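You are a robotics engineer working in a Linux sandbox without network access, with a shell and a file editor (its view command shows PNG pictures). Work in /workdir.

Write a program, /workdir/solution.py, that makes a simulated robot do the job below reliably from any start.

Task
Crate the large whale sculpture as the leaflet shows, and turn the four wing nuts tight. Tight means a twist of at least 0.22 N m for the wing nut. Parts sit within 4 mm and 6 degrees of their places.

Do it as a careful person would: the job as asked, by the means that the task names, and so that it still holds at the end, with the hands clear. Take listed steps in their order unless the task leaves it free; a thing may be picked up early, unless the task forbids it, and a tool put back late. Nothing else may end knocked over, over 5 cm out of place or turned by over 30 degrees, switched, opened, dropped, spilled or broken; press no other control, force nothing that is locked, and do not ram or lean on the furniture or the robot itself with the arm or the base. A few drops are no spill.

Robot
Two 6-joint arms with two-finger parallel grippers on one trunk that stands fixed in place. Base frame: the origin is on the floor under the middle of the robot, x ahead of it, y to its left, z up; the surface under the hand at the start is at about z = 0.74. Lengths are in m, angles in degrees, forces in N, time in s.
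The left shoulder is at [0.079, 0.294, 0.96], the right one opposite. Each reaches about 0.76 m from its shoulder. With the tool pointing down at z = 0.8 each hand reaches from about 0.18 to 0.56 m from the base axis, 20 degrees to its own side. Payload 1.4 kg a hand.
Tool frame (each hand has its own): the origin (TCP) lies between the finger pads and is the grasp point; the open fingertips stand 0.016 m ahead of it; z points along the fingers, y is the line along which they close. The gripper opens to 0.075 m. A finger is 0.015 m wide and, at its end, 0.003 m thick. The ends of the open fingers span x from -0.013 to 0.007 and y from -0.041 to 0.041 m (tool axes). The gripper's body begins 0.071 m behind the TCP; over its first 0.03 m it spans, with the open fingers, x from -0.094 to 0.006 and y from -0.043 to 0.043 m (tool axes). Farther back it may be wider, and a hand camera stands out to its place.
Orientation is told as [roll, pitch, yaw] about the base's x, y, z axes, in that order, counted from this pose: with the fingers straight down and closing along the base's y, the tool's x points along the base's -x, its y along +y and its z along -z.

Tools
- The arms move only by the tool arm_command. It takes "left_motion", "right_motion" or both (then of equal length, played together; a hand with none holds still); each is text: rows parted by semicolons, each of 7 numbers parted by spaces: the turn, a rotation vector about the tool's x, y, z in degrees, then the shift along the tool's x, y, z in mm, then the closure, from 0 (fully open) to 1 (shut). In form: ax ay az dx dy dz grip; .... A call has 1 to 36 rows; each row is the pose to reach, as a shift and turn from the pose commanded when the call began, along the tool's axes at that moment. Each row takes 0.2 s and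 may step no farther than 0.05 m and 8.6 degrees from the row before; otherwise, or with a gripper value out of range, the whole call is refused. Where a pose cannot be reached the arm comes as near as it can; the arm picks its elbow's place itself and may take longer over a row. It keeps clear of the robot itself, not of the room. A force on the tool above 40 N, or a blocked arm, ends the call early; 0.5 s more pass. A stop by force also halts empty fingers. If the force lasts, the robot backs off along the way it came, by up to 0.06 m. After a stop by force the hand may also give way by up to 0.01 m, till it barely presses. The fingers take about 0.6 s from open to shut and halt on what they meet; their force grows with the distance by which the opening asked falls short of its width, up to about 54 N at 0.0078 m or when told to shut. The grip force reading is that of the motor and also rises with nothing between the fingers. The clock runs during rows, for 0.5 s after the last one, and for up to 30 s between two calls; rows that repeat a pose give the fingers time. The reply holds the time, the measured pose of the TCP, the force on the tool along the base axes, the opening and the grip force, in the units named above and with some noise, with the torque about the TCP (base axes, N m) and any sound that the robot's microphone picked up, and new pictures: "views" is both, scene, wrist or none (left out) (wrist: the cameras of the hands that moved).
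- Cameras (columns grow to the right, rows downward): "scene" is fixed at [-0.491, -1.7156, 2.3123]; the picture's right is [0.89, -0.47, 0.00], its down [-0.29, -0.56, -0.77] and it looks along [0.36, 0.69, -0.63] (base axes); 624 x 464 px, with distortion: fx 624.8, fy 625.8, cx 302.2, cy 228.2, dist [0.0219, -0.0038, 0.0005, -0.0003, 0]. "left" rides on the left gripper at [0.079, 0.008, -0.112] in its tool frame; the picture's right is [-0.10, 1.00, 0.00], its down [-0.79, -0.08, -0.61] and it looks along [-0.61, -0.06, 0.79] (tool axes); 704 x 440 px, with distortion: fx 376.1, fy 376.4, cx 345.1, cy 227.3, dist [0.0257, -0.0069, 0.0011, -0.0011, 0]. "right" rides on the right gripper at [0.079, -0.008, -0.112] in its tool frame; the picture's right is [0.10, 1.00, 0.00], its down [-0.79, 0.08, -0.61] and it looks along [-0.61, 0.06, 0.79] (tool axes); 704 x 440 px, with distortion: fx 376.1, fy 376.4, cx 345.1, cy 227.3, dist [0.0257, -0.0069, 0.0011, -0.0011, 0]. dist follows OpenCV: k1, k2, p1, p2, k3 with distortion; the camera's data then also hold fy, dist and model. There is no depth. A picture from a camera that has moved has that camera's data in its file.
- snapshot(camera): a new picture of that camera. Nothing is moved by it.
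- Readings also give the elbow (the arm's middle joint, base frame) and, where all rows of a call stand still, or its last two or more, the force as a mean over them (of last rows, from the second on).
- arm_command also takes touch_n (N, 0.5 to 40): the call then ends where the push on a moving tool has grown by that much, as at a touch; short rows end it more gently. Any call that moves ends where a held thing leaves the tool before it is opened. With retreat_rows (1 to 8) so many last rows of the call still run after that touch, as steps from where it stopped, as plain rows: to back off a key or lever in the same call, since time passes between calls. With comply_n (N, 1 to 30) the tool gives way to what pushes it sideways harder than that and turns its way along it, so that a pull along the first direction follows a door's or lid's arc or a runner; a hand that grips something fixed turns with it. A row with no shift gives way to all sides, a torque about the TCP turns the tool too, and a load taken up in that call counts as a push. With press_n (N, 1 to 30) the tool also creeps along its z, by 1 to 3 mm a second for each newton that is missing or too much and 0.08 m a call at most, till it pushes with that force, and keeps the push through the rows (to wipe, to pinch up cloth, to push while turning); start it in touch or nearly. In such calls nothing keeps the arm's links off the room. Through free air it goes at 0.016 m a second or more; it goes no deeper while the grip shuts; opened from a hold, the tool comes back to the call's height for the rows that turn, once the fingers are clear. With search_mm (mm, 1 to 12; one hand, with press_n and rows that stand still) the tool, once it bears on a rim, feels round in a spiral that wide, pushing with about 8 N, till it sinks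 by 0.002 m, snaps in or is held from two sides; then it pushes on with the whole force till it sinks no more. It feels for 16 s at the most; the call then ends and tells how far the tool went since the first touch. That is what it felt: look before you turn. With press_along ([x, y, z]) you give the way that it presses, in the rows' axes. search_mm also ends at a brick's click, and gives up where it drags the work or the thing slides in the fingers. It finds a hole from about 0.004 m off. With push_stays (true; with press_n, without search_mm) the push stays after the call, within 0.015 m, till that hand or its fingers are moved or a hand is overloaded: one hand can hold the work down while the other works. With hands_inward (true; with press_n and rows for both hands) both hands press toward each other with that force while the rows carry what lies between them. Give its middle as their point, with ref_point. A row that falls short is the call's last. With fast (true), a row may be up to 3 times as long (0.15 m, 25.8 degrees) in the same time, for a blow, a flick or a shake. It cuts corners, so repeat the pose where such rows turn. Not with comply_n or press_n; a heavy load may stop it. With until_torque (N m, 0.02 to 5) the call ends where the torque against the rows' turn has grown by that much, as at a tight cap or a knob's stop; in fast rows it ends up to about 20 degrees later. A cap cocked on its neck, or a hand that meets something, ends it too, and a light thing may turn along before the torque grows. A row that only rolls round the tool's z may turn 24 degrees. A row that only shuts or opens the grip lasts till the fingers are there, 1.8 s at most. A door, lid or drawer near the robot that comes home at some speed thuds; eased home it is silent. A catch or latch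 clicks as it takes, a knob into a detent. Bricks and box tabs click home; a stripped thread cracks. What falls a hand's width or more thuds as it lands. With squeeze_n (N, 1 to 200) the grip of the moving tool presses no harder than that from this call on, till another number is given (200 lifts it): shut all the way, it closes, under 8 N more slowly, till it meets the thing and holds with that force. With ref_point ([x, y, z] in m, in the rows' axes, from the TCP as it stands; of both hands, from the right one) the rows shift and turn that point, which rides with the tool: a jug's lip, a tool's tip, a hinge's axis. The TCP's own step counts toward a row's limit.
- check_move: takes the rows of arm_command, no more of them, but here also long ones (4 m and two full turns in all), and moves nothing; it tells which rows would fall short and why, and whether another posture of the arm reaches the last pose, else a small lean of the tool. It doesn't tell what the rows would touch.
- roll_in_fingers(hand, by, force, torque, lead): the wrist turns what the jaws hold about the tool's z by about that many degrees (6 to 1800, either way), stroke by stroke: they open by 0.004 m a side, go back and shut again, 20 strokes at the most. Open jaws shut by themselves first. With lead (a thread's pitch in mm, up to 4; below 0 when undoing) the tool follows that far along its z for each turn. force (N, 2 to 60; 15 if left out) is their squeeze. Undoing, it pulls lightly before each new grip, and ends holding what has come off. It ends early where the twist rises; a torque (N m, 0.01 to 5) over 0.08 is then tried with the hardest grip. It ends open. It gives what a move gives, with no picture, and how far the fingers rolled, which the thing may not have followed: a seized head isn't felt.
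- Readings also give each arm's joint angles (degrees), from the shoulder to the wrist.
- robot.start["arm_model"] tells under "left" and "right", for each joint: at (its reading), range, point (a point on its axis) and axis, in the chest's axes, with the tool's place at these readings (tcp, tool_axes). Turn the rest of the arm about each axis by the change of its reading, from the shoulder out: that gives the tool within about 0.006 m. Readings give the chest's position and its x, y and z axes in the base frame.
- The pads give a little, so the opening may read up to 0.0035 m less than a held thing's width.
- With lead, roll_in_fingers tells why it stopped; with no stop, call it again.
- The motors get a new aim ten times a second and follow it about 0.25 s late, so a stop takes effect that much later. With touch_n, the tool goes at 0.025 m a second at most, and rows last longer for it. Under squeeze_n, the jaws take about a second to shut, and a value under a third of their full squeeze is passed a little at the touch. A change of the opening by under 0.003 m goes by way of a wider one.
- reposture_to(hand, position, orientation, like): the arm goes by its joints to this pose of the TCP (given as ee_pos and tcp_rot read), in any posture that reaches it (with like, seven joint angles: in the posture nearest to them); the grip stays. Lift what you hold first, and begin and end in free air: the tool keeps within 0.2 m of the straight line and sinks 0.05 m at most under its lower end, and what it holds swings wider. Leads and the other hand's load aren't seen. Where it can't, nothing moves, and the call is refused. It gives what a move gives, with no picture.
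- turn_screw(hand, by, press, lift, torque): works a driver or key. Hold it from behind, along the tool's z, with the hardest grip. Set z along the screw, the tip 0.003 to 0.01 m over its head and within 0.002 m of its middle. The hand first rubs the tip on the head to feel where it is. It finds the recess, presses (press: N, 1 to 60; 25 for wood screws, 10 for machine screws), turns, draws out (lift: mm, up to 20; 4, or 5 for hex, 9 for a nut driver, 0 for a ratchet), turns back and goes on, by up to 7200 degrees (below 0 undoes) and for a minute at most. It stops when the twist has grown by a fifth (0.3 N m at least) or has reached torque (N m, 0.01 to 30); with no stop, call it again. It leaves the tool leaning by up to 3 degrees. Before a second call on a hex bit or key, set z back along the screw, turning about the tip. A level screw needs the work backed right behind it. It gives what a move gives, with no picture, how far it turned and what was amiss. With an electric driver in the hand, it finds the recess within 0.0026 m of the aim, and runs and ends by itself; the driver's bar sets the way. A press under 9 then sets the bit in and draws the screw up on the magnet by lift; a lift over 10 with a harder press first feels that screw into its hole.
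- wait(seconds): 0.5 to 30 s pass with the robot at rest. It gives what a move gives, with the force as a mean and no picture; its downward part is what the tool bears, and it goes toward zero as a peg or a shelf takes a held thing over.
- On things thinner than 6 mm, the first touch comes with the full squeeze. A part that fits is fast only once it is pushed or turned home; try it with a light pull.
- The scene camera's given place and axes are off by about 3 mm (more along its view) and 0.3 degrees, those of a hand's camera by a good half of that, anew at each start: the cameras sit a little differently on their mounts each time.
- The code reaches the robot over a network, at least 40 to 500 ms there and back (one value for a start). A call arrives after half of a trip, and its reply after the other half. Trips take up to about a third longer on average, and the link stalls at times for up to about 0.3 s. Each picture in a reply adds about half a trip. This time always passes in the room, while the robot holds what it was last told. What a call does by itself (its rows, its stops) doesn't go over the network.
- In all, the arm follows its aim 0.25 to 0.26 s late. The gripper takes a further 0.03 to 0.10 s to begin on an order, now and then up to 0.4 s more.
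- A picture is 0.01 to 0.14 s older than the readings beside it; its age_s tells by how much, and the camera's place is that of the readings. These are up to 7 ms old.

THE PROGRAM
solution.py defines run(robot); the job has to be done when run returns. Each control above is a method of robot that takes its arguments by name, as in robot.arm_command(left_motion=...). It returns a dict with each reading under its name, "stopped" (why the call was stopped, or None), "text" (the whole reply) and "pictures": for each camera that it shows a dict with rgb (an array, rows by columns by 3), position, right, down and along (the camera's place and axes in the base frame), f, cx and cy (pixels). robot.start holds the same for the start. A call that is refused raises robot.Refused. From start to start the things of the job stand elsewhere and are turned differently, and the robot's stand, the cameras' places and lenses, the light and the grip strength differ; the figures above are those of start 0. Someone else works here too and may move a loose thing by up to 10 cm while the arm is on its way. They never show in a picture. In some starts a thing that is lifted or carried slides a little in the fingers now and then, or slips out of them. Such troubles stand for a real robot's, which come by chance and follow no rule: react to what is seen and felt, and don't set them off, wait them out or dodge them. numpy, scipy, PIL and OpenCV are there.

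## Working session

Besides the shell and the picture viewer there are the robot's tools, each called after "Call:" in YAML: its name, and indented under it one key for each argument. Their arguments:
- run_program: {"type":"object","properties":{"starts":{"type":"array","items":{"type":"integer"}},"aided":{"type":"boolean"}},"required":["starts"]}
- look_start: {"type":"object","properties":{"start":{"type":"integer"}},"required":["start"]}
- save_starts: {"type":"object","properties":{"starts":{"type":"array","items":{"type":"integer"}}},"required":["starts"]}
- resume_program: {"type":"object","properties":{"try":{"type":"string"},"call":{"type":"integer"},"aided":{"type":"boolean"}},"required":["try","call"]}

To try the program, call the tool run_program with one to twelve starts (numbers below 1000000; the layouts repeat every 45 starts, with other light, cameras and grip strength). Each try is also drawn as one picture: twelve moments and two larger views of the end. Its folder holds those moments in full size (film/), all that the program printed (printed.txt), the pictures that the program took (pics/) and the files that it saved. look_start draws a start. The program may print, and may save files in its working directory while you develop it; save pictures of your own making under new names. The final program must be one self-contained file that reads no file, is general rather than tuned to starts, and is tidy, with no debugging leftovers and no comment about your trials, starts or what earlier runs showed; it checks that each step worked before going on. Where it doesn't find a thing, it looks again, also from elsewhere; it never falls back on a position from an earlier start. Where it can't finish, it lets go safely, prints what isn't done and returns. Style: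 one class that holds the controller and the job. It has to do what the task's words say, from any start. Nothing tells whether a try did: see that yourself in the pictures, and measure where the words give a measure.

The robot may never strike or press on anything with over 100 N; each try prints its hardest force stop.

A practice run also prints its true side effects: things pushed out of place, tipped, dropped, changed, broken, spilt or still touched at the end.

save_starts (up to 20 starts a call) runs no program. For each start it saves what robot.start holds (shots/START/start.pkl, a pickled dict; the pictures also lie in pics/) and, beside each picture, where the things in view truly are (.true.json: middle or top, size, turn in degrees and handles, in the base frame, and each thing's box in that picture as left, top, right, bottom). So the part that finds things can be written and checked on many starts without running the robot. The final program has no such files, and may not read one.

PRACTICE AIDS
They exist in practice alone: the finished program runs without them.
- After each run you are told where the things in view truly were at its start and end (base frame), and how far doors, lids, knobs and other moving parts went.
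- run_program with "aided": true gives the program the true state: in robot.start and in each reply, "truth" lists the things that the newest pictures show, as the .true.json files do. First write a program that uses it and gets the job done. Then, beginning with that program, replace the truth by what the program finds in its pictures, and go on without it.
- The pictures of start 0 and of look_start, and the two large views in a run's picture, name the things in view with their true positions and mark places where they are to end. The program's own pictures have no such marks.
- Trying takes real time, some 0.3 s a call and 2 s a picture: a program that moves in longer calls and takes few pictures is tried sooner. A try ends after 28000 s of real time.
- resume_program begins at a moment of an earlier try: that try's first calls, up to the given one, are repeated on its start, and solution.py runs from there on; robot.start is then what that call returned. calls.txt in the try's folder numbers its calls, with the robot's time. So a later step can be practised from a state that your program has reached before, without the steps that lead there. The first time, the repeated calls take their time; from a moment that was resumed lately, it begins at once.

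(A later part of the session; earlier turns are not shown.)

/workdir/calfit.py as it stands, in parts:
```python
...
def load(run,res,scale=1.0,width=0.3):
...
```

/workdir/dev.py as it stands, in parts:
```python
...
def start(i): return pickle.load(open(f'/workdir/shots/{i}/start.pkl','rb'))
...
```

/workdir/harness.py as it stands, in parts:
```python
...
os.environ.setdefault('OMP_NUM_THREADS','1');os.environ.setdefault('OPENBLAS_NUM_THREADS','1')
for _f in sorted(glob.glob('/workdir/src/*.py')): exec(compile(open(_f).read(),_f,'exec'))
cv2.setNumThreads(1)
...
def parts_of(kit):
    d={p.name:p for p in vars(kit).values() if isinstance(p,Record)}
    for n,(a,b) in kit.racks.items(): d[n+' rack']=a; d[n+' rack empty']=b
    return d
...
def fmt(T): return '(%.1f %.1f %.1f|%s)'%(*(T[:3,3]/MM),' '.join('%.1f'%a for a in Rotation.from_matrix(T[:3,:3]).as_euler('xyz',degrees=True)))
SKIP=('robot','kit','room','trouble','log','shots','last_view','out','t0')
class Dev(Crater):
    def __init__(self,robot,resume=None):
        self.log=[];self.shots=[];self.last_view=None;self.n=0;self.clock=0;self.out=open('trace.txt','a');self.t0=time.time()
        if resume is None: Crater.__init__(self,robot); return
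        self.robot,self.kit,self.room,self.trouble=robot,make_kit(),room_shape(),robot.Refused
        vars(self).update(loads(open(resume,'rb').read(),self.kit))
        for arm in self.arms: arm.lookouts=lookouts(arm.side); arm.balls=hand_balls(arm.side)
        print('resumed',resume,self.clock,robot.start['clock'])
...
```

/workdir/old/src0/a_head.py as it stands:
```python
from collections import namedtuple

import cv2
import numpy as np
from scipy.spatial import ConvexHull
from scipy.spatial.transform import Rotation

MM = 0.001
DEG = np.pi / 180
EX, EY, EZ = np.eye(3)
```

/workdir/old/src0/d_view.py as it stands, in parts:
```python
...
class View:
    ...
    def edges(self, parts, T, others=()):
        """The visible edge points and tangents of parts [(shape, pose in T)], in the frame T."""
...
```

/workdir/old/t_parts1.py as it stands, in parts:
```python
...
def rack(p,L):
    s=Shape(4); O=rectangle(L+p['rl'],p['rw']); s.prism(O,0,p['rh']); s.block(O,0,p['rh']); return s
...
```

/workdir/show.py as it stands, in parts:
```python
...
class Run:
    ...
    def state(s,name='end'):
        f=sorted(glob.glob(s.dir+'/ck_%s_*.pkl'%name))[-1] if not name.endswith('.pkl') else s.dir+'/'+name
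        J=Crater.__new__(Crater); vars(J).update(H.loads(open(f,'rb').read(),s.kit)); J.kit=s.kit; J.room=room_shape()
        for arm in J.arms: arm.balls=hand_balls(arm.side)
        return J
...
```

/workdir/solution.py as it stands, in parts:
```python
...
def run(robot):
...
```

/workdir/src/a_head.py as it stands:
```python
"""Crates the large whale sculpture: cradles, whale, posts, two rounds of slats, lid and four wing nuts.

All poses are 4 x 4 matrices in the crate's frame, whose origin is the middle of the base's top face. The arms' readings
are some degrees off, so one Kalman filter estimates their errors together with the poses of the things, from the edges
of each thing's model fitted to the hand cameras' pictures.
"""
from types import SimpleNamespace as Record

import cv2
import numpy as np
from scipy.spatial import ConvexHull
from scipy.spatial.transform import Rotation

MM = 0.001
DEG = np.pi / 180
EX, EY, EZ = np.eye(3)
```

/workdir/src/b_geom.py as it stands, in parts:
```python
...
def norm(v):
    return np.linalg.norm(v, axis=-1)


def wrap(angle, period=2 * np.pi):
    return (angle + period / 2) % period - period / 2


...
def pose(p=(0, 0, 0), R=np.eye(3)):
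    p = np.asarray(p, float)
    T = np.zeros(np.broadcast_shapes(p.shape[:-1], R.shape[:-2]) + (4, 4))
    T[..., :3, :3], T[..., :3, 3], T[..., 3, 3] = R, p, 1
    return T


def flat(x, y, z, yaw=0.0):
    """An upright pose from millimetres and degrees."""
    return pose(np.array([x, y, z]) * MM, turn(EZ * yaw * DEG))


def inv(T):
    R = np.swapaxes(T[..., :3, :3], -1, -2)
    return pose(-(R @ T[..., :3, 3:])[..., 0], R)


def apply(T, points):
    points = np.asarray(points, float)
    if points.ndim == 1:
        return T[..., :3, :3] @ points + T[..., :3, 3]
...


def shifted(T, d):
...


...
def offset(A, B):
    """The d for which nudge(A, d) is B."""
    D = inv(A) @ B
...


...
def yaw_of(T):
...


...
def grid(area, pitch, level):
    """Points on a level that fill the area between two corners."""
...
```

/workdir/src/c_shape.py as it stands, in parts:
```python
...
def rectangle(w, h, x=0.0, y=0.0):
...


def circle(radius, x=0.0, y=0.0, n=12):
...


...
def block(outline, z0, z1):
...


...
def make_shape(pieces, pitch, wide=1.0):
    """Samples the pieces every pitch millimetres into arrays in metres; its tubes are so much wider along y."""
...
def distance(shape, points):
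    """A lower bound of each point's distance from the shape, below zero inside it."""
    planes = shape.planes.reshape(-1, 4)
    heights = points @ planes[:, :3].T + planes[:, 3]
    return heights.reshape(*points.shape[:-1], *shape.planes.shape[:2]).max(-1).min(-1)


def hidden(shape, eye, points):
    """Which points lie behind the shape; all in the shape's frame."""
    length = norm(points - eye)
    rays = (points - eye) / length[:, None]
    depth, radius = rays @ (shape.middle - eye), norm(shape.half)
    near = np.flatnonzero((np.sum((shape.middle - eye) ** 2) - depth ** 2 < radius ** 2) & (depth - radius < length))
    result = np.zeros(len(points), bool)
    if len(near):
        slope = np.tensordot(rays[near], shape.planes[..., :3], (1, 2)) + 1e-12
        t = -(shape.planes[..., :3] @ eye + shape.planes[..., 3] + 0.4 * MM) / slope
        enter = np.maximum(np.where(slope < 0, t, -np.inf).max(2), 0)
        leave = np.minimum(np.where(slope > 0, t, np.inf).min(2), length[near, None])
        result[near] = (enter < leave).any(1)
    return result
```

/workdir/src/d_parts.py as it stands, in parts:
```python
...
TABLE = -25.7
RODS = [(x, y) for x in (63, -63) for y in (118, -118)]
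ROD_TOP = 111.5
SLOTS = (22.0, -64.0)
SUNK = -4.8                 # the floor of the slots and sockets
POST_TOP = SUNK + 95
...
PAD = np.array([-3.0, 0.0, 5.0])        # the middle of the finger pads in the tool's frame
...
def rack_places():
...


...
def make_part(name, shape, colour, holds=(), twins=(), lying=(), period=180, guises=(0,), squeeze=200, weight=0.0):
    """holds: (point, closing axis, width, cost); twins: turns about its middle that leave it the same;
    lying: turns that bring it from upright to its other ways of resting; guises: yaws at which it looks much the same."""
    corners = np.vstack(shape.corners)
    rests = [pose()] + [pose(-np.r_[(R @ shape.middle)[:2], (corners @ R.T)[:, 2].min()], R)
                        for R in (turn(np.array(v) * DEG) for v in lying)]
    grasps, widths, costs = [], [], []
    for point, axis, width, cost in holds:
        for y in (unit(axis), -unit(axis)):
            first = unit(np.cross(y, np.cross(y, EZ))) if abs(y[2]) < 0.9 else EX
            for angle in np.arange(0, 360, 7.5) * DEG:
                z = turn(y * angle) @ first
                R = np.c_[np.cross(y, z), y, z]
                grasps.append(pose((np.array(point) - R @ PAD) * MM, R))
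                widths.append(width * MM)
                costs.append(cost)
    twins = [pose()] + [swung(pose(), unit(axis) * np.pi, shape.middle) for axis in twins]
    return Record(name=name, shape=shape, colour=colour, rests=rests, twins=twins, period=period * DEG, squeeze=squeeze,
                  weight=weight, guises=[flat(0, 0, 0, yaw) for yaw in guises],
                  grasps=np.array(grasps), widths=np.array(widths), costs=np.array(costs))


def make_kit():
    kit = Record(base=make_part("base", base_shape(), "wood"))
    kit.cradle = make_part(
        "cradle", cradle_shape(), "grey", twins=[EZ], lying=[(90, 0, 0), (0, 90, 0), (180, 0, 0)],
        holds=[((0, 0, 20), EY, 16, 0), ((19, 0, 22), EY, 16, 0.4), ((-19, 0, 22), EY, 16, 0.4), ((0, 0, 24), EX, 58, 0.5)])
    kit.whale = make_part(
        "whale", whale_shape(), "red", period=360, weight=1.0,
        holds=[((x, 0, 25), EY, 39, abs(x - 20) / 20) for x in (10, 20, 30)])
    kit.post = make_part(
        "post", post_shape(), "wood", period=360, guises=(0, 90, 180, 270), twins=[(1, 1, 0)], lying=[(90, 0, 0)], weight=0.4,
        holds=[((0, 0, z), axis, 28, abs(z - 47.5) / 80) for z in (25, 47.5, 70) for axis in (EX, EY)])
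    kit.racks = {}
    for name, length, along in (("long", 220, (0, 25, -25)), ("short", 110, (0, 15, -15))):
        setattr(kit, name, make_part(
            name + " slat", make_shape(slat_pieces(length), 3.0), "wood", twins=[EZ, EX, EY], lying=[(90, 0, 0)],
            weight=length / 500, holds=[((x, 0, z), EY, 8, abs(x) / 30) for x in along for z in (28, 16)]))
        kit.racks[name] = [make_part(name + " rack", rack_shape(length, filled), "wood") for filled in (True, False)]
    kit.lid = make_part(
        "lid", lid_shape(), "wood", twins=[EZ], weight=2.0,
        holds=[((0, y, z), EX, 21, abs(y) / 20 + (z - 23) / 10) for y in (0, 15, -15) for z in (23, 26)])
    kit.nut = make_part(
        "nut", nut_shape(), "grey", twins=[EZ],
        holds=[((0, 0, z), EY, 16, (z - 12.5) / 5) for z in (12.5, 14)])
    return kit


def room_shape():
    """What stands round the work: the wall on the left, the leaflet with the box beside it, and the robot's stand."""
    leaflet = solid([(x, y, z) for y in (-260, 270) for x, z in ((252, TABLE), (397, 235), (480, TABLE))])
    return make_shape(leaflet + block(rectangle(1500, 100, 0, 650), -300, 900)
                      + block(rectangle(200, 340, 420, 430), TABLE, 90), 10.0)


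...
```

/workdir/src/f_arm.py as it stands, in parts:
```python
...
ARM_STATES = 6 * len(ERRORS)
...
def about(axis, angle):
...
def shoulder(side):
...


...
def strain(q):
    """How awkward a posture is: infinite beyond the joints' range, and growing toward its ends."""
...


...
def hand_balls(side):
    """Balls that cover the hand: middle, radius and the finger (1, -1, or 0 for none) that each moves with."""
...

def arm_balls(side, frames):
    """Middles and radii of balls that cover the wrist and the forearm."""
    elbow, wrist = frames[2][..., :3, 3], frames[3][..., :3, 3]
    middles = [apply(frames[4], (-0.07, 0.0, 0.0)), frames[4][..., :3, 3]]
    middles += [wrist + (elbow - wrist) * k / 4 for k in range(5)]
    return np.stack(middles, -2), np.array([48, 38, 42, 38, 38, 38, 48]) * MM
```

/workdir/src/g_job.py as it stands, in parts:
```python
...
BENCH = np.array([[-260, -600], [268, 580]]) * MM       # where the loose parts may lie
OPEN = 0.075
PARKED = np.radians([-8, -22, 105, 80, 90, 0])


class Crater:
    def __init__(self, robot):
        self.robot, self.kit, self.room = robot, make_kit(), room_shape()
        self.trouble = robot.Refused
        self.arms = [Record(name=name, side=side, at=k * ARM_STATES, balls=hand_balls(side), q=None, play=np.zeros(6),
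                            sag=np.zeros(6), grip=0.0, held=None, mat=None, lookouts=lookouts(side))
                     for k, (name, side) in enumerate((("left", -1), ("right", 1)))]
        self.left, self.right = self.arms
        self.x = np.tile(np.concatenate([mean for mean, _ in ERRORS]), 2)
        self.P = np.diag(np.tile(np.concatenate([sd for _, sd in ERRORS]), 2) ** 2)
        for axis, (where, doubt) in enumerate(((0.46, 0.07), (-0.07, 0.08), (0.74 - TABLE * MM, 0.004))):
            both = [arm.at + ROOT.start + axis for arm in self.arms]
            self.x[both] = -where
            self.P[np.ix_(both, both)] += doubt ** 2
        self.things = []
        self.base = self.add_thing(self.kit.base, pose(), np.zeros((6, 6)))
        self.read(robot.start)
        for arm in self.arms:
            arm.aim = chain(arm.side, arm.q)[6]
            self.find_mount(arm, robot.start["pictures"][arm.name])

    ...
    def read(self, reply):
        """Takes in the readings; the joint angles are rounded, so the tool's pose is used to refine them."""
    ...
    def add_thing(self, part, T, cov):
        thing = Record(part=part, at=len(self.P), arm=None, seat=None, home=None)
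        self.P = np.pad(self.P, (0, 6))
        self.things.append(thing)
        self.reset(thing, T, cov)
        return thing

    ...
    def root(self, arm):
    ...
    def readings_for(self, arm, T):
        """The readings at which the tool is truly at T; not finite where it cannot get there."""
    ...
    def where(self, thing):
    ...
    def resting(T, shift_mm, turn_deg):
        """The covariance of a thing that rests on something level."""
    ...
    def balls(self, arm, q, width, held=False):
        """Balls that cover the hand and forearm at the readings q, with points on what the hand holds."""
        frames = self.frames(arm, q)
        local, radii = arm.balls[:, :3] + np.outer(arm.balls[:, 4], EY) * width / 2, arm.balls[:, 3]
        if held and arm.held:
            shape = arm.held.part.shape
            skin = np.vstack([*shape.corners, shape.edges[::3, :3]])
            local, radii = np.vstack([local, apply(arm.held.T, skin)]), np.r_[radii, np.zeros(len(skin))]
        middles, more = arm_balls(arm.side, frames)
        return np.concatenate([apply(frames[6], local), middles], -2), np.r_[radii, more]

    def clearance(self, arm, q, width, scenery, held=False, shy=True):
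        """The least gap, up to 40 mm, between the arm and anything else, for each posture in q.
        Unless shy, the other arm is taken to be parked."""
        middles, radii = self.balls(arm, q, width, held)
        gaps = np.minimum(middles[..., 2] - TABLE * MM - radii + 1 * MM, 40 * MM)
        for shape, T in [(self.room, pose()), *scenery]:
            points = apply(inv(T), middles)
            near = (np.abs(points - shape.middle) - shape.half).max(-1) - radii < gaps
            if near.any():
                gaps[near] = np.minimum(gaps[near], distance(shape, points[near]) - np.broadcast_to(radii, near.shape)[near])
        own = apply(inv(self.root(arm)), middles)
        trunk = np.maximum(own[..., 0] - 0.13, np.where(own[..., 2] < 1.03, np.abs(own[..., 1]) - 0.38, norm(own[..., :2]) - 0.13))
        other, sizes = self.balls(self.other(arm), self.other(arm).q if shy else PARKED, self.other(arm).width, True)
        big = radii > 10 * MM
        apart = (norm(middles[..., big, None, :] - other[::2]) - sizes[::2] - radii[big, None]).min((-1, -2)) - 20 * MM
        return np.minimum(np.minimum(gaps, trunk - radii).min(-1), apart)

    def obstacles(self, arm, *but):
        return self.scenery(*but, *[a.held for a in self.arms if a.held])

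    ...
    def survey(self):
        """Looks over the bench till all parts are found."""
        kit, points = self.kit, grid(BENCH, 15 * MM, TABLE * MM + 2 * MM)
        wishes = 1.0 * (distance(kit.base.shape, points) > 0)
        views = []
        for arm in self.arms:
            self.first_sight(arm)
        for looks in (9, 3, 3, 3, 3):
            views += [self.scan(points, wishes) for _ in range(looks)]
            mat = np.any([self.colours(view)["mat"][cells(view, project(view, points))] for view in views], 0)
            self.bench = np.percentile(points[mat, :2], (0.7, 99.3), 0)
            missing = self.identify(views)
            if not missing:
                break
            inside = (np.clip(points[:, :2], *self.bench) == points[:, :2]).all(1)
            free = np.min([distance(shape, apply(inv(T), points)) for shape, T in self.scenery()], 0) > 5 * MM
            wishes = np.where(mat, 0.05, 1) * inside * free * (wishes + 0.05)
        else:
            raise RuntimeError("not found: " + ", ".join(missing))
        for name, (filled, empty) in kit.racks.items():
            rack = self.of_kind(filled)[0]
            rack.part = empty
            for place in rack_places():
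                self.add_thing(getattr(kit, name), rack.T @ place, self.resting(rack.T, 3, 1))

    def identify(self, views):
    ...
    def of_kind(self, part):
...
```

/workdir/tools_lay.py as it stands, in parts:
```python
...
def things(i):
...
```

View /workdir/tmp/a.png

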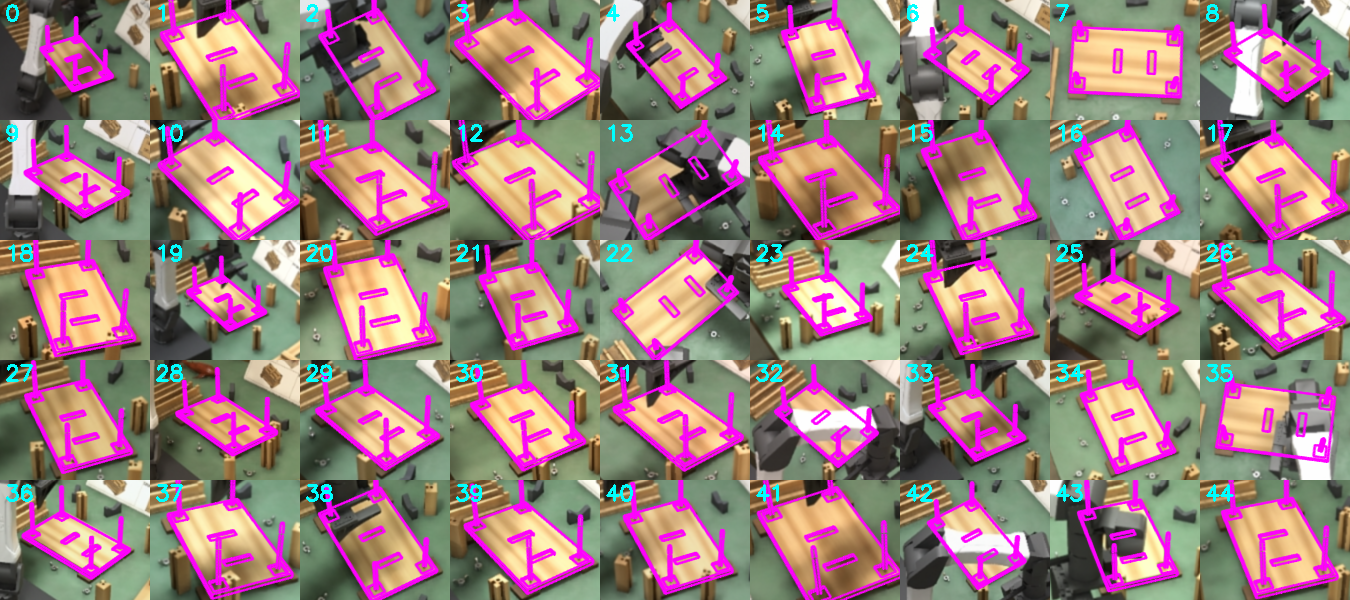

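```bash
cd /workdir && python - <<'E'
s=open('src/d_parts.py').read()
s=s.replace('''def room_shape():
    """What stands round the work: the wall on the left, the leaflet with the box beside it, and the robot's stand."""''','''def make_steps(kit):
    """The leaflet's steps, each a list of seats. rise: how far above its seat a part meets the crate;
    drops: from how far above it the part may be left to slide home."""
    def seat(part, x, y, z, yaw, mouth, drops=(0,)):
        return Record(part=part, T=flat(x, y, z, yaw), rise=(mouth - z) * MM, drops=np.array(drops) * MM, thing=None)

    def slats(z):
        drops = (0, 10, 20, 30) if z else (0, 15, 30, 45, 60, 72)
        return ([seat(kit.long, x, 0, z, 90, POST_TOP, drops) for x in (63, -63)]
                + [seat(kit.short, 0, y, z, 0, POST_TOP, drops) for y in (118, -118)])

    return {"cradles": [seat(kit.cradle, 0, y, SUNK, 0, 0) for y in SLOTS],
            "whale": [seat(kit.whale, 0, 0, 15, -90, 32)],
            "posts": [seat(kit.post, x, y, SUNK, yaw, ROD_TOP) for (x, y), yaw in zip(RODS, (180, 90, 270, 0))],
            "lower slats": slats(0), "upper slats": slats(44),
            "lid": [seat(kit.lid, 0, 0, POST_TOP, 90, ROD_TOP)],
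            "wing nuts": [seat(kit.nut, x, y, ROD_TOP - 2, 0, ROD_TOP) for x, y in RODS]}


def stand_shape():
    """The robot's own platform, the arms' feet and the mast, in the robot's frame."""
    pieces = block(rectangle(300, 846, 13), 785, 878) + block(circle(60, -60, n=6), 878, 1600)
    for y in (300, -300):
        pieces += block(circle(70, 55, y, 8), 878, 1020)
    return make_shape(pieces, 10.0)


def room_shape():
    """What stands round the work: the wall on the left and the leaflet with the box beside it."""''')
s=s.replace('holds=[((x, 0, 25), EY, 39, abs(x - 20) / 20) for x in (10, 20, 30)])',
 'holds=[((x, 0, 23), (0, np.cos(roll), np.sin(roll)), 44, abs(x - 24) / 20 + 4 * abs(roll))\n               for x in (14, 24, 34) for roll in (0, 0.2, -0.2, 0.4, -0.4)])')
s=s.replace('''                grasps.append(pose((np.array(point) - R @ PAD) * MM, R))
                widths.append(width * MM)
                costs.append(cost)
''','''                G = pose((np.array(point) - R @ PAD) * MM, R)
                middles, radii = spread_hand(hand_balls(0), (width + 3) * MM)
                if (distance(shape, apply(G, middles)) > radii).all():
                    grasps.append(G)
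                    widths.append(width * MM)
                    costs.append(cost)
''')
open('src/d_parts.py','w').write(s)

s=open('src/f_arm.py').read()
s=s.replace('''def arm_balls(side, frames):''','''def spread_hand(balls, width):
    """Middles and radii of the hand's balls at an opening."""
    return balls[:, :3] + np.multiply.outer(width, balls[:, 4:] * EY / 2), balls[:, 3]


def arm_balls(side, frames):''')
open('src/f_arm.py','w').write(s)

s=open('src/g_job.py').read()
s=s.replace('''        local, radii = arm.balls[:, :3] + np.outer(arm.balls[:, 4], EY) * width / 2, arm.balls[:, 3]
''','''        local, radii = spread_hand(arm.balls, width)
''')
s=s.replace('''        for shape, T in [(self.room, pose()), *scenery]:''','''        for shape, T in [(self.room, pose()), (self.stand, self.root(arm)), *scenery]:''')
s=s.replace('''        own = apply(inv(self.root(arm)), middles)
        trunk = np.maximum(own[..., 0] - 0.13, np.where(own[..., 2] < 1.03, np.abs(own[..., 1]) - 0.38, norm(own[..., :2]) - 0.13))
''','')
s=s.replace('''        return np.minimum(np.minimum(gaps, trunk - radii).min(-1), apart)''','''        return np.minimum(gaps.min(-1), apart)''')
s=s.replace('''        self.robot, self.kit, self.room = robot, make_kit(), room_shape()
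        self.trouble = robot.Refused
''','''        self.robot, self.kit, self.room, self.stand = robot, make_kit(), room_shape(), stand_shape()
        self.steps = make_steps(self.kit)
''')
s=s.replace("thing = Record(part=part, at=len(self.P), arm=None, seat=None, home=None)","thing = Record(part=part, at=len(self.P), arm=None, seat=None)")
s=s.replace('''            for place in rack_places():
                self.add_thing(getattr(kit, name), rack.T @ place, self.resting(rack.T, 3, 1))
''','''            for place in rack_places():
                self.add_thing(getattr(kit, name), rack.T @ place, self.resting(rack.T, 3, 1))
''')
s=s.replace('''OPEN = 0.075
''','''OPEN = 0.075
STANDOFF = 0.035                                        # how far back along the fingers a grasp begins
PLAY = 0.011                                            # how much wider than a part the fingers come to it
''')
open('src/g_job.py','w').write(s)
E
cat > src/h_plan.py <<'E'

    # ------------------------------------------------------------ choosing grasps

    def reach_costs(self, arm, tools, rise):
        """How awkward it is to hold something at these tool poses, to lift it by rise and to back off from it."""
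        costs = np.full(tools.shape[:-2], np.inf)
        some = (tools[..., 2, 2] < 0.1) & (apply(tools, (0.083, 0, -0.118))[..., 2] > TABLE * MM + 15 * MM)
        if some.any():
            poses = np.array([tools[some], shifted(tools[some], EZ * rise), tools[some] @ pose(EZ * -STANDOFF)])
            postures = self.readings_for(arm, poses)
            twisted = np.abs(postures - postures[0]).max((0, 2)) > 60 * DEG
            costs[some] = np.where(twisted, np.inf, strain(postures).max(0) + 0.5 * (1 + tools[some][:, 2, 2]))
        return costs

    def room_costs(self, arm, tools, widths, rise, scenery):
        """How tight it is for the hand at these tool poses, on the way to them and on the way up from them."""
        poses = [tools @ pose(EZ * -back) for back in np.linspace(0, STANDOFF, 4)]
        poses += [shifted(tools, EZ * up) for up in np.linspace(0, rise, 2 + int(rise / 0.02))[1:]]
        opening = np.minimum(widths + np.where(np.arange(len(poses)) < 4, PLAY, 0)[:, None], OPEN)
        gaps = self.clearance(arm, self.readings_for(arm, np.array(poses)), opening, scenery, shy=False).min(0)
        return np.where(gaps > 1 * MM, 2 * np.maximum(1 - gaps / (8 * MM), 0) ** 2, np.inf)

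    def grasp_costs(self, arm, thing, T, rise):
        """The cost of each of the part's grasps with the thing at T."""
        part = thing.part
        costs = self.reach_costs(arm, T @ part.grasps, rise)
        some = np.isfinite(costs)
        if some.any():
            costs[some] += self.room_costs(arm, T @ part.grasps[some], part.widths[some], rise, self.obstacles(arm, thing))
        return costs

    def lift_of(self, thing):
        """How far straight up a thing has to be taken to be free."""
        shape, heights = thing.part.shape, np.arange(5, 140, 5) * MM
        skin = apply(thing.T, np.vstack([shape.edges[::4, :3], shape.tubes[::4, :3]]))
        points = skin + heights[:, None, None] * EZ
        near = np.any([(distance(other, apply(inv(T), points)) < 4 * MM).any(1) for other, T in self.scenery(thing)
                       if norm(apply(T, other.middle) - skin[0]) < norm(other.half) + 2 * norm(shape.half) + 0.14], 0)
        return max(20 * MM, heights[near].max(initial=0) + 8 * MM)

    def ways_in(self, seat, thing):
        """For each arm the cost of each grasp at the seat, and the pose at which the part is then let go."""
        part, ways = seat.part, []
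        turns = about(2, np.arange(0, 180, 15) * DEG) if part is self.kit.nut else [pose()]
        targets = np.array([shifted(seat.T, EZ * drop) @ T @ twin for drop in seat.drops for T in turns for twin in part.twins])
        for arm in self.arms:
            costs = np.array([self.grasp_costs(arm, thing, T, seat.rise - drop + 12 * MM) + drop / (12 * MM) + (drop > 0)
                              for T, drop in zip(targets, np.repeat(seat.drops, len(targets) // len(seat.drops)))])
            ways.append(Record(costs=costs.min(0) + part.costs, targets=targets[costs.argmin(0)]))
        return ways

    def direct_plan(self, thing, outs, seat, ways):
        """The best single move of a thing, whose grasps cost outs, to a seat."""
        totals = np.array([out + way.costs for out, way in zip(outs, ways)])
        a, k = np.unravel_index(totals.argmin(), totals.shape)
        return Record(cost=totals[a, k], arm=self.arms[a], thing=thing, grasp=k, seat=seat, target=ways[a].targets[k])

    def spots(self, thing):
        """Poses at which the thing could be put down for a while, with the cost of each."""
        part, shape = thing.part, thing.part.shape
        area = np.array([(self.bench[0, 0] + 0.04, -0.42), (0.2, 0.46)])
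        places = grid(area, 30 * MM, TABLE * MM)
        rests = np.concatenate([about(2, np.arange(0, 360, 20) * DEG) @ twin for twin in part.twins[:1]])
        tries = shifted(rests[None], places[:, None]).reshape(-1, 4, 4)
        skin = apply(tries, np.vstack([c for c in shape.corners])[::1 + sum(map(len, shape.corners)) // 60])
        gaps = np.minimum(skin[..., 0] - self.bench[0, 0], 25 * MM)
        for other, T in [(self.room, pose())] + self.scenery(thing):
            points = apply(inv(T), skin)
            near = (np.abs(points - other.middle) - other.half).max(-1) < gaps
            gaps[near] = np.minimum(gaps[near], distance(other, points[near]))
        gaps = gaps.min(1)
        return tries[gaps > 10 * MM], 1 - gaps[gaps > 10 * MM] / (25 * MM)

    def plan_by_spot(self, thing, outs, ways):
        """The first of two moves, with the thing put down between them; failing that, a move that brings it nearer."""
        part, (spots, extra) = thing.part, self.spots(thing)
        halves = []
        for costs in (np.array(outs) + part.costs, np.array([way.costs for way in ways])):
            options = [(a, k) for a in (0, 1) for k in varied(part.grasps, costs[a], 12)]
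            table = np.array([self.reach_costs(self.arms[a], spots @ part.grasps[k], 20 * MM) + costs[a, k] for a, k in options])
            halves.append(Record(options=options, table=table, checked=np.zeros(table.shape, bool)))
        if not all(len(half.options) for half in halves) or not len(spots):
            return Record(cost=np.inf)
        scenery = self.obstacles(None, thing)
        for _ in range(60):
            totals = extra + sum(half.table.min(0) for half in halves)
            if not np.isfinite(totals.min()):
                break
            s = totals.argmin()
            if all(half.checked[half.table[:, s].argmin(), s] for half in halves):
                a, k = halves[0].options[halves[0].table[:, s].argmin()]
                return Record(cost=totals[s] + 3, arm=self.arms[a], thing=thing, grasp=k, seat=None, target=spots[s])
            for half in halves:
                best = np.argsort(totals)[:40]
                rows = half.table[:, best].argmin(0)
                for row in set(rows):
                    some = best[(rows == row) & ~half.checked[row, best]]
                    if len(some):
                        a, k = half.options[row]
                        half.table[row, some] += self.room_costs(self.arms[a], spots[some] @ part.grasps[k], part.widths[k], 20 * MM, scenery)
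                        half.checked[row, some] = True
        return Record(cost=np.inf)

    def plan(self, seats):
        """The next move toward filling these seats, which all take the same part."""
        loose = [thing for thing in self.of_kind(seats[0].part) if not thing.seat]
        outs = [[self.grasp_costs(arm, thing, thing.T, self.lift_of(thing)) for arm in self.arms] for thing in loose]
        ways = [self.ways_in(seat, loose[0]) for seat in seats]
        plans = [[self.direct_plan(thing, out, seat, way) for seat, way in zip(seats, ways)] for thing, out in zip(loose, outs)]
        pairs = list(zip(*linear_sum_assignment([[min(plan.cost, 9) for plan in row] for row in plans])))
        best = min((plans[i][j] for i, j in pairs), key=lambda plan: plan.cost)
        if best.cost > 5:
            anywhere = [Record(costs=np.min([way[a].costs for way in ways], 0)) for a in (0, 1)]
            best = min([best] + [self.plan_by_spot(thing, out, anywhere) for thing, out in zip(loose, outs)], key=lambda plan: plan.cost)
        best.outs, best.ways = outs, ways
        return best
E
python - <<'E'
s=open('/workdir/src/a_head.py').read()
s=s.replace("from scipy.spatial import ConvexHull","from scipy.optimize import linear_sum_assignment\nfrom scipy.spatial import ConvexHull")
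open('/workdir/src/a_head.py','w').write(s)
s=open('/workdir/src/b_geom.py').read()
s+='''

def varied(poses, costs, count):
    """The indices of the cheapest poses that differ well from one another."""
    costs, chosen = costs.copy(), []
    while len(chosen) < count and np.isfinite(costs.min()):
        chosen.append(costs.argmin())
        costs[norm(offset(poses[chosen[-1]], poses) / np.repeat([0.02, 14 * DEG], 3)) < 1] = np.inf
    return chosen
'''
open('/workdir/src/b_geom.py','w').write(s)
for f in ('harness.py','dev.py'):
    s=open('/workdir/'+f).read()
    s=s.replace("for _f in sorted(glob.glob('/workdir/src/*.py')): exec(compile(open(_f).read(),_f,'exec'))",
     "_src=''.join(open(_f).read() for _f in sorted(glob.glob('/workdir/src/*.py')))\nimport linecache; linecache.cache['all.py']=(len(_src),None,_src.splitlines(True),'all.py')\nexec(compile(_src,'all.py','exec'))")
    s=s.replace("SKIP=('robot','kit','room','trouble',","SKIP=('robot','kit','room','stand',").replace("self.robot,self.kit,self.room,self.trouble=robot,make_kit(),room_shape(),robot.Refused","self.robot,self.kit,self.room,self.stand=robot,make_kit(),room_shape(),stand_shape()")
    open('/workdir/'+f,'w').write(s)
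s=open('/workdir/show.py').read().replace("J.room=room_shape()","J.room=room_shape(); J.stand=stand_shape()")
open('/workdir/show.py','w').write(s)
E
cat > sim.py <<'E'
from dev import *
import harness as H, tools_lay
fmt=H.fmt
BASES=pickle.load(open('/workdir/tmp/bases.pkl','rb'))
KIT=make_kit()
def world(i):
    J=Crater.__new__(Crater); J.kit=kit=KIT; J.room=room_shape(); J.stand=stand_shape(); J.steps=make_steps(kit)
    J.arms=[Record(name=n,side=s,at=k*ARM_STATES,balls=hand_balls(s),q=PARKED.copy(),play=np.zeros(6),sag=np.zeros(6),grip=0,held=None,width=0.0,
        mount=np.array([[.1*s,-.79,-.61,.079],[1,.08*s,.06*s,-.008*s],[0,-.61,.79,-.112],[0,0,0,1]])) for k,(n,s) in enumerate((('left',-1),('right',1)))]
    J.left,J.right=J.arms
    J.x=np.zeros(2*ARM_STATES); J.P=np.eye(2*ARM_STATES)*1e-8; b=BASES[i%45]
    for a in J.arms: J.x[a.at+30:a.at+33]=-b
    J.things=[]; J.base=J.add_thing(kit.base,pose(),np.zeros((6,6))); J.bench=np.array([[-0.215,-0.6],[0.268,0.55]])
    T=tools_lay.things(i%45); names={'foam cradle':kit.cradle,'large whale sculpture':kit.whale,'corner post':kit.post,'crate lid':kit.lid}
    Z=np.zeros((6,6))
    for t in T:
        if t['name'] in names:
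            c=(np.array(t['centre'])-b)/MM; J.add_thing(names[t['name']],flat(c[0],c[1],TABLE,t['yaw']),Z)
    for n in ('long','short'):
        S=[t for t in T if t['name']==n+' slat']
        if len(S)<4: print('  only',len(S),n,end='')
        if not S: continue
        c=(np.mean([t['centre'] for t in S],0)-b)/MM; R=flat(c[0],c[1],TABLE,S[0]['yaw'])
        J.add_thing(kit.racks[n][1],R,Z)
        for p in rack_places(): J.add_thing(getattr(kit,n),R@p,Z)
    rng=np.random.default_rng(i)
    while len(J.of_kind(kit.nut))<4:
        P=flat(rng.uniform(-200,185),rng.uniform(-290,200),TABLE,rng.uniform(0,180))
        if P[0,3]+b[0]>0.2 and min(distance(s,apply(inv(Q),P[:3,3]+EZ*0.005)) for s,Q in J.scenery())>0.035: J.add_thing(kit.nut,P,Z)
    return J
def describe(J,p):
    G=p.thing.part.grasps[p.grasp]; return '%s%.0f/%.0f:%.1f'%(p.arm.name[0],np.degrees(np.arccos(-(p.thing.T@G)[2,2])),np.degrees(np.arccos(-(p.target@G)[2,2])),p.cost)
def dry(i):
    J=world(i); out=[]; bad=[]
    for name,seats in J.steps.items():
        o=[]
        for part in {id(s.part):s.part for s in seats}.values():
            for _ in range(10):
                op=[s for s in seats if s.part is part and not s.thing]; loose=[t for t in J.of_kind(part) if not t.seat]
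                if not op or not loose: break
                p=J.plan(op)
                if not np.isfinite(p.cost):
                    o.append('X[out %s in %s]'%('/'.join(''.join('LR'[a] for a in(0,1) if np.isfinite(x[a].min())) or '-' for x in p.outs),'/'.join(''.join('LR'[a] for a in(0,1) if np.isfinite(w[a].costs.min())) or '-' for w in p.ways)))
                    bad.append(name+':'+part.name[:5]+o[-1])
                    for s,t in zip(op,loose): s.thing=t; t.seat=s; t.T=s.T
                    break
                o.append(describe(J,p)+('' if p.seat else '*')+('' if not p.seat or abs((p.target@pose(part.shape.middle))[2,3]-(p.seat.T@pose(part.shape.middle))[2,3])<1e-3 else 'v%.0f'%(((p.target@pose(part.shape.middle))[2,3]-(p.seat.T@pose(part.shape.middle))[2,3])/MM)))
                if p.seat: p.seat.thing=p.thing; p.thing.seat=p.seat; p.thing.T=p.seat.T
                else: p.thing.T=p.target
        out.append(name[:5]+' '+' '.join(o))
    return out,bad
if __name__=='__main__':
    for i in eval(sys.argv[1]):
        t=time.time(); out,bad=dry(i)
        print(i,BASES[i][:2].round(2),'%.0fs'%(time.time()-t),*(['\n     '+o for o in out] if len(sys.argv)>2 else bad),flush=True)
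E
time python sim.py "[3,7,12]" v
```

```text
3 [ 0.41 -0.15] 103s 
     cradl r15/15:0.0 r22/22:0.1 
     whale r38/38:1.4 
     posts r38/38:0.2 r23/23:0.2 r23/23:0.1 r22/22:0.4 
     lower r0/0:0.6 r0/0:0.7 l30/30:1.6 l0/0:4.1* r30/30:1.0 
     upper r8/8:0.2 r15/15:0.3 l15/15:0.3 l0/0:3.1* r8/8:0.0 
     lid r8/8:0.0 
     wing  r0/0:0.8 r38/38:0.8 l8/8:1.0 r23/23:1.0
7 [ 0.46 -0.02] 84s 
     cradl l23/22:0.4 X[out - in LR] 
     whale l30/30:0.1 
     posts l38/38:0.2 r38/38:0.2 r45/45:0.3 r30/30:0.4 
     lower l8/8:1.0 r38/38:4.0v15 l30/30:1.6 l0/0:4.1* r30/30:1.0 
     upper l8/8:0.2 l38/38:1.5 l8/8:0.2 l45/45:2.0 
     lid r15/15:0.0 
     wing  r0/0:0.8 r30/30:0.9 l23/23:1.0 l30/30:1.9
12 [ 0.5  -0.17] 71s 
     cradl r38/38:0.4 X[out - in R] 
     whale X[out L in LR] 
     posts r38/38:0.2 r38/38:0.2 r23/22:0.4 r45/45:1.1 
     lower r8/8:1.2 l0/0:5.9* r15/15:2.5 l30/30:3.7v15 l0/0:4.1* r30/30:1.0 
     upper r30/30:0.7 r38/38:2.3 l38/38:0.8 l0/0:3.1* r8/8:0.0 
     lid r8/8:0.0 
     wing  r0/0:0.8 r38/38:0.8 r38/38:0.8 X[out - in LR]
real	4m19.217s
user	4m8.715s
sys	0m4.390s
```

```bash
cd /workdir && python - <<'E' 2>&1 | head -60
from sim import *
import cProfile,pstats
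for p in H.parts_of(KIT).values(): print(p.name,len(p.grasps),end='; ')
print(len(hand_balls(1)))
cProfile.run('dry(7)','tmp/prof')
pstats.Stats('tmp/prof').sort_stats('cumtime').print_stats(22)
E
```

```text
base 0; cradle 384; whale 210; post 512; long slat 264; short slat 488; lid 168; nut 192; long rack 0; long rack 0; short rack 0; short rack 0; 100
Tue Dec 22 20:48:06 2026    tmp/prof

         2722327 function calls (2722325 primitive calls) in 76.890 seconds

   Ordered by: cumulative time
   List reduced from 262 to 22 due to restriction <22>

   ncalls  tottime  percall  cumtime  percall filename:lineno(function)
        1    0.000    0.000   76.890   76.890 {built-in method builtins.exec}
        1    0.000    0.000   76.890   76.890 <string>:1(<module>)
        1    0.001    0.001   76.890   76.890 /workdir/sim.py:33(dry)
       21    0.002    0.000   76.873    3.661 all.py:1496(plan)
     1162    0.082    0.000   73.895    0.064 all.py:1415(grasp_costs)
     1080    0.145    0.000   72.327    0.067 all.py:1407(room_costs)
     1080   14.542    0.013   71.199    0.066 all.py:1124(clearance)
       38    0.027    0.001   69.362    1.825 all.py:1433(ways_in)
    96104   45.131    0.000   45.131    0.000 {method 'reduce' of 'numpy.ufunc' objects}
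    38348    0.039    0.000   34.333    0.001 {method 'max' of 'numpy.ndarray' objects}
     9762    2.947    0.000   17.137    0.002 all.py:232(distance)
     7528    0.021    0.000    8.854    0.001 all.py:27(norm)
    42117    5.772    0.000    5.826    0.000 all.py:61(apply)
    14464    0.020    0.000    3.725    0.000 {method 'min' of 'numpy.ndarray' objects}
     2318    0.114    0.000    3.007    0.001 all.py:862(readings_for)
     4478    0.113    0.000    2.722    0.001 all.py:842(joint_errors)
     1274    0.115    0.000    2.545    0.002 all.py:1396(reach_costs)
        4    0.010    0.003    2.279    0.570 all.py:1466(plan_by_spot)
     2160    0.070    0.000    2.089    0.001 all.py:1113(balls)
```

```bash
cd /workdir && cat > t_r.py <<'E'
from sim import *
import pickle
print(start(0)['arm_model']['left'])
for i in range(45):
    J=world(i); o=[]
    for t in J.of_kind(J.kit.cradle)+J.of_kind(J.kit.whale)+J.of_kind(J.kit.post)+J.of_kind(J.kit.lid):
        c=[J.grasp_costs(a,t,t.T,0.02).min() for a in J.arms]
        if not np.isfinite(min(c)):
            p=t.T[:3,3]+BASES[i]; k=np.argmin([norm(p[:2]-shoulder(a.side)[:2]) for a in J.arms]); d=p[:2]-shoulder(J.arms[k].side)[:2]
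            rc=J.reach_costs(J.arms[k],t.T@t.part.grasps,0.02).min()
            o.append('%s r=%.3f rel %.0f%s'%(t.part.name,norm(d),wrap(yaw_of(t.T)-np.arctan2(d[1],d[0]),np.pi)/DEG,' (room)' if np.isfinite(rc) else ''))
    if o: print(i,o)
E
python t_r.py 2>&1 | cut -c1-900
```

```text
{'at': [18.54, 16.39, 0.0, 88.15, 75.1, 90.31, 18.38], 'range': [[-148.0, 173.0], [-88.0, 118.0], [0.0, 0.0], [2.0, 175.0], [-88.0, 88.0], [2.0, 178.0], [-118.0, 118.0]], 'point': [[0.06, 0.3, -0.0409], [0.079, 0.2936, 0.0], [0.079, 0.2936, 0.0], [0.1496, 0.2699, 0.2533], [0.3887, 0.1897, 0.2498], [0.4266, 0.1771, 0.1761], [0.3894, 0.1897, 0.1406]], 'axis': [[0.0, 0.0, -1.0], [0.318, 0.9481, 0.0], [0.0, 0.0, 0.0], [0.318, 0.9481, 0.0], [0.318, 0.9481, 0.0], [0.9481, -0.318, 0.0063], [-0.0077, -0.0031, 1.0]], 'slides': [False, False, False, False, False, False, False], 'tcp': [0.3464, 0.1903, 0.0092], 'tool_axes': [[-1.0, 0.0027, -0.0077], [0.0027, 1.0, 0.0032], [0.0077, 0.0031, -1.0]]}
2 ['cradle r=0.668 rel 63 (room)', 'post r=0.595 rel -72 (room)']
4 ['whale r=0.630 rel 25 (room)']
6 ['cradle r=0.680 rel -70 (room)']
11 ['cradle r=0.594 rel -75 (room)']
12 ['cradle r=0.628 rel 20 (room)']
16 ['cradle r=0.662 rel 52 (room)', 'whale r=0.695 rel 77']
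17 ['lid r=0.552 rel 13']
18 ['cradle r=0.707 rel -64', 'cradle r=0.655 rel -78 (room)']
22 ['cradle r=0.692 rel -38', 'post r=0.622 rel -19 (room)']
25 ['cradle r=0.674 rel -89 (room)']
26 ['cradle r=0.642 rel 37 (room)']
27 ['cradle r=0.703 rel 77']
28 ['cradle r=0.601 rel 76 (room)']
29 ['lid r=0.575 rel 13']
30 ['cradle r=0.657 rel -24 (room)', 'cradle r=0.677 rel -52']
31 ['cradle r=0.688 rel 83 (room)', 'lid r=0.577 rel 16']
32 ['post r=0.589 rel 71 (room)']
33 ['post r=0.153 rel -16 (room)']
34 ['cradle r=0.670 rel -40 (room)', 'cradle r=0.672 rel 6 (room)', 'post r=0.703 rel 2 (room)']
35 ['cradle r=0.609 rel -78 (room)', 'post r=0.586 rel -79 (room)']
36 ['post r=0.597 rel -36 (room)']
43 ['cradle r=0.690 rel -61']
44 ['cradle r=0.703 rel 63', 'post r=0.630 rel -68 (room)', 'post r=0.693 rel -21 (room)']
```

```bash
cd /workdir && python - <<'E'
s=open('src/c_shape.py').read()
old=s[s.index("    planes = shape.planes.reshape(-1, 4)\n"):s.index("def hidden")]
new='''    planes = shape.planes.reshape(-1, 4).astype(np.float32)
    heights = planes[:, :3] @ points.reshape(-1, 3).T.astype(np.float32) + planes[:, 3:]
    return heights.reshape(*shape.planes.shape[:2], -1).max(1).min(0).reshape(points.shape[:-1])


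def gaps_to(scenery, middles, radii, most):
    """The gap, up to most, between each ball and the nearest of some [(shape, pose)]."""
    points, radii = np.ascontiguousarray(middles.reshape(-1, 3).T), np.broadcast_to(radii, middles.shape[:-1]).ravel()
    gaps, low, high = np.full(len(radii), most), (points - radii).min(1), (points + radii).max(1)
    for shape, T in scenery:
        middle, half = apply(T, shape.middle), np.abs(T[:3, :3]) @ shape.half + most
        if (middle + half > low).all() and (middle - half < high).all():
            local = T[:3, :3].T @ (points - middle[:, None])
            near = np.flatnonzero((np.abs(local) - shape.half[:, None]).max(0) - radii < gaps)
            if len(near):
                gaps[near] = np.minimum(gaps[near], distance(shape, local[:, near].T + shape.middle) - radii[near])
    return gaps.reshape(middles.shape[:-1])


'''
s=s.replace(old,new)
open('src/c_shape.py','w').write(s)
s=open('src/g_job.py').read()
old=s[s.index("        gaps = np.minimum(middles[..., 2] - TABLE * MM - radii + 1 * MM, 40 * MM)"):s.index("    def obstacles")]
new='''        gaps = gaps_to([(self.room, pose()), (self.stand, self.root(arm)), *scenery], middles, radii, 40 * MM)
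        gaps = np.minimum(gaps, middles[..., 2] - TABLE * MM - radii + 1 * MM).min(-1)
        other = self.other(arm)
        others, sizes = self.balls(other, other.q if shy else PARKED, other.width if shy else 0.0, shy)
        mine, its = (radii > 7 * MM) | (radii == 0), (sizes > 7 * MM) | (sizes == 0)
        apart = cdist(others[its], middles[..., mine, :].reshape(-1, 3)) - sizes[its, None]
        return np.minimum(gaps, (apart.min(0).reshape(*gaps.shape, -1) - radii[mine]).min(-1) - 20 * MM)

'''
s=s.replace(old,new)
open('src/g_job.py','w').write(s)
s=open('src/a_head.py').read()
s=s.replace("from scipy.spatial.transform","from scipy.spatial.distance import cdist\nfrom scipy.spatial.transform")
open('src/a_head.py','w').write(s)
E
cat > t_r.py <<'E'
from sim import *
for i in (2,4,6,7,11,12,16,18,22,25,26,28,30,31,32,33,34,35,36,44):
    J=world(i); o=[]
    for t in J.of_kind(J.kit.cradle)+J.of_kind(J.kit.whale)+J.of_kind(J.kit.post)+J.of_kind(J.kit.lid):
        c=[J.grasp_costs(a,t,t.T,0.02).min() for a in J.arms]
        if not np.isfinite(min(c)):
            best=(-1,)
            for a in J.arms:
                tools=t.T@t.part.grasps; ok=np.isfinite(J.reach_costs(a,tools,0.02))
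                if not ok.any(): continue
                q=J.readings_for(a,tools[ok]); m,r=J.balls(a,q,t.part.widths[ok]+PLAY)
                names=['table','room','stand']+[x.part.name for x in J.things if x is not t]
                G=np.array([m[...,2]-TABLE*MM-r]+[gaps_to([s],m,r,0.04) for s in [(J.room,pose()),(J.stand,J.root(a))]+J.scenery(t)])
                k=G.min((0,2)).argmax(); n,b=np.unravel_index(G[:,k].argmin(),G[:,k].shape)
                best=max(best,(G[:,k].min(),a.name,names[n],(a.balls[b,:3]/MM).round(0) if b<len(a.balls) else 'arm%d'%(b-len(a.balls)),'tilt %.0f'%np.degrees(np.arccos(-tools[ok][k][2,2])),(m[k,b]/MM).round(0)),key=lambda x:x[0])
            print(i,t.part.name,(t.T[:2,3]/MM).round(0),'%.0f'%(best[0]/MM),*best[1:])
E
time python t_r.py 2>&1 | cut -c1-200
```

```text
2 cradle [245.  38.] -19 right post [ -4.  32. -73.] tilt 53 [192.  82.  47.]
2 post [191. -60.] -5 right base [  83.   -8. -118.] tilt 53 [  60. -133.   28.]
4 whale [171. 226.] -1 left long slat [  83.    8. -118.] tilt 39 [ 41. 216.  40.]
6 cradle [174.  58.] -6 left base [  83.    8. -118.] tilt 53 [24. 69.  5.]
11 cradle [158.  19.] 5 right post [ -5. -12. -48.] tilt 30 [164. -33.  45.]
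12 cradle [ 182. -181.] -13 right post [ -4. -32. -73.] tilt 38 [ 145. -224.   57.]
16 cradle [ 168. -145.] -10 right base arm1 tilt 53 [ 73. -88. 135.]
16 whale [206. 371.] -1000
18 cradle [207.  18.] -1000
18 cradle [176. 165.] -12 left long slat [  83.    8. -118.] tilt 45 [ 29. 186.  24.]
22 cradle [174. 104.] -18 left base arm1 tilt 53 [ 65. 127. 131.]
22 post [ 166. -109.] -2 right post [ -2.   8. -33.] tilt 38 [147. -77.  74.]
25 cradle [180.  49.] -7 right post [ -5.  12. -48.] tilt 45 [131.  82.  37.]
26 cradle [159. 122.] -3 right base arm1 tilt 45 [ 87. 109. 146.]
28 cradle [138. 131.] 5 left base [ 5. -2.  9.] tilt 30 [110. 107.  -9.]
30 cradle [188. 183.] 7 left whale [  83.    8. -118.] tilt 53 [ 93. 273.   3.]
30 cradle [177.  95.] -1000
31 cradle [169. 157.] 10 left table [ 5. -2. 14.] tilt 53 [151. 125. -14.]
31 lid [  45. -440.] -1000
32 post [ 186. -163.] -4 right post [ -2.   8. -33.] tilt 38 [ 171. -129.   74.]
33 post [-143. -100.] -0 left stand [-30. -32. -73.] tilt 60 [-173.  -45.  107.]
34 cradle [ 170. -182.] -24 right base [ -46.    0. -145.] tilt 53 [  74. -124.  122.]
34 cradle [147. -78.] -13 right base [ -46.    0. -110.] tilt 45 [  83. -106.  108.]
34 post [167.  68.] 1 left base [  20.    4. -119.] tilt 60 [ 55. 109.  86.]
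35 cradle [122.  40.] 1 right base [ 5.  2. 14.] tilt 45 [105.  72. -14.]
35 post [ 127. -152.] 5 right base [ -4.  32. -73.] tilt 30 [  84. -127.  112.]
36 post [ 205. -188.] -2 right post [ -2.  -8. -33.] tilt 38 [ 168. -193.   74.]
44 cradle [185.  69.] -8 right base [  83.   -8. -118.] tilt 53 [ 57. -41.   3.]
44 post [144. -35.] 1 left base [  83.    8. -118.] tilt 67 [54. 81. 12.]
44 post [215. -52.] 0 right post [ -4. -11. -73.] tilt 60 [147. -56.  84.]
real	0m3.115s
user	0m2.873s
sys	0m0.239s
```

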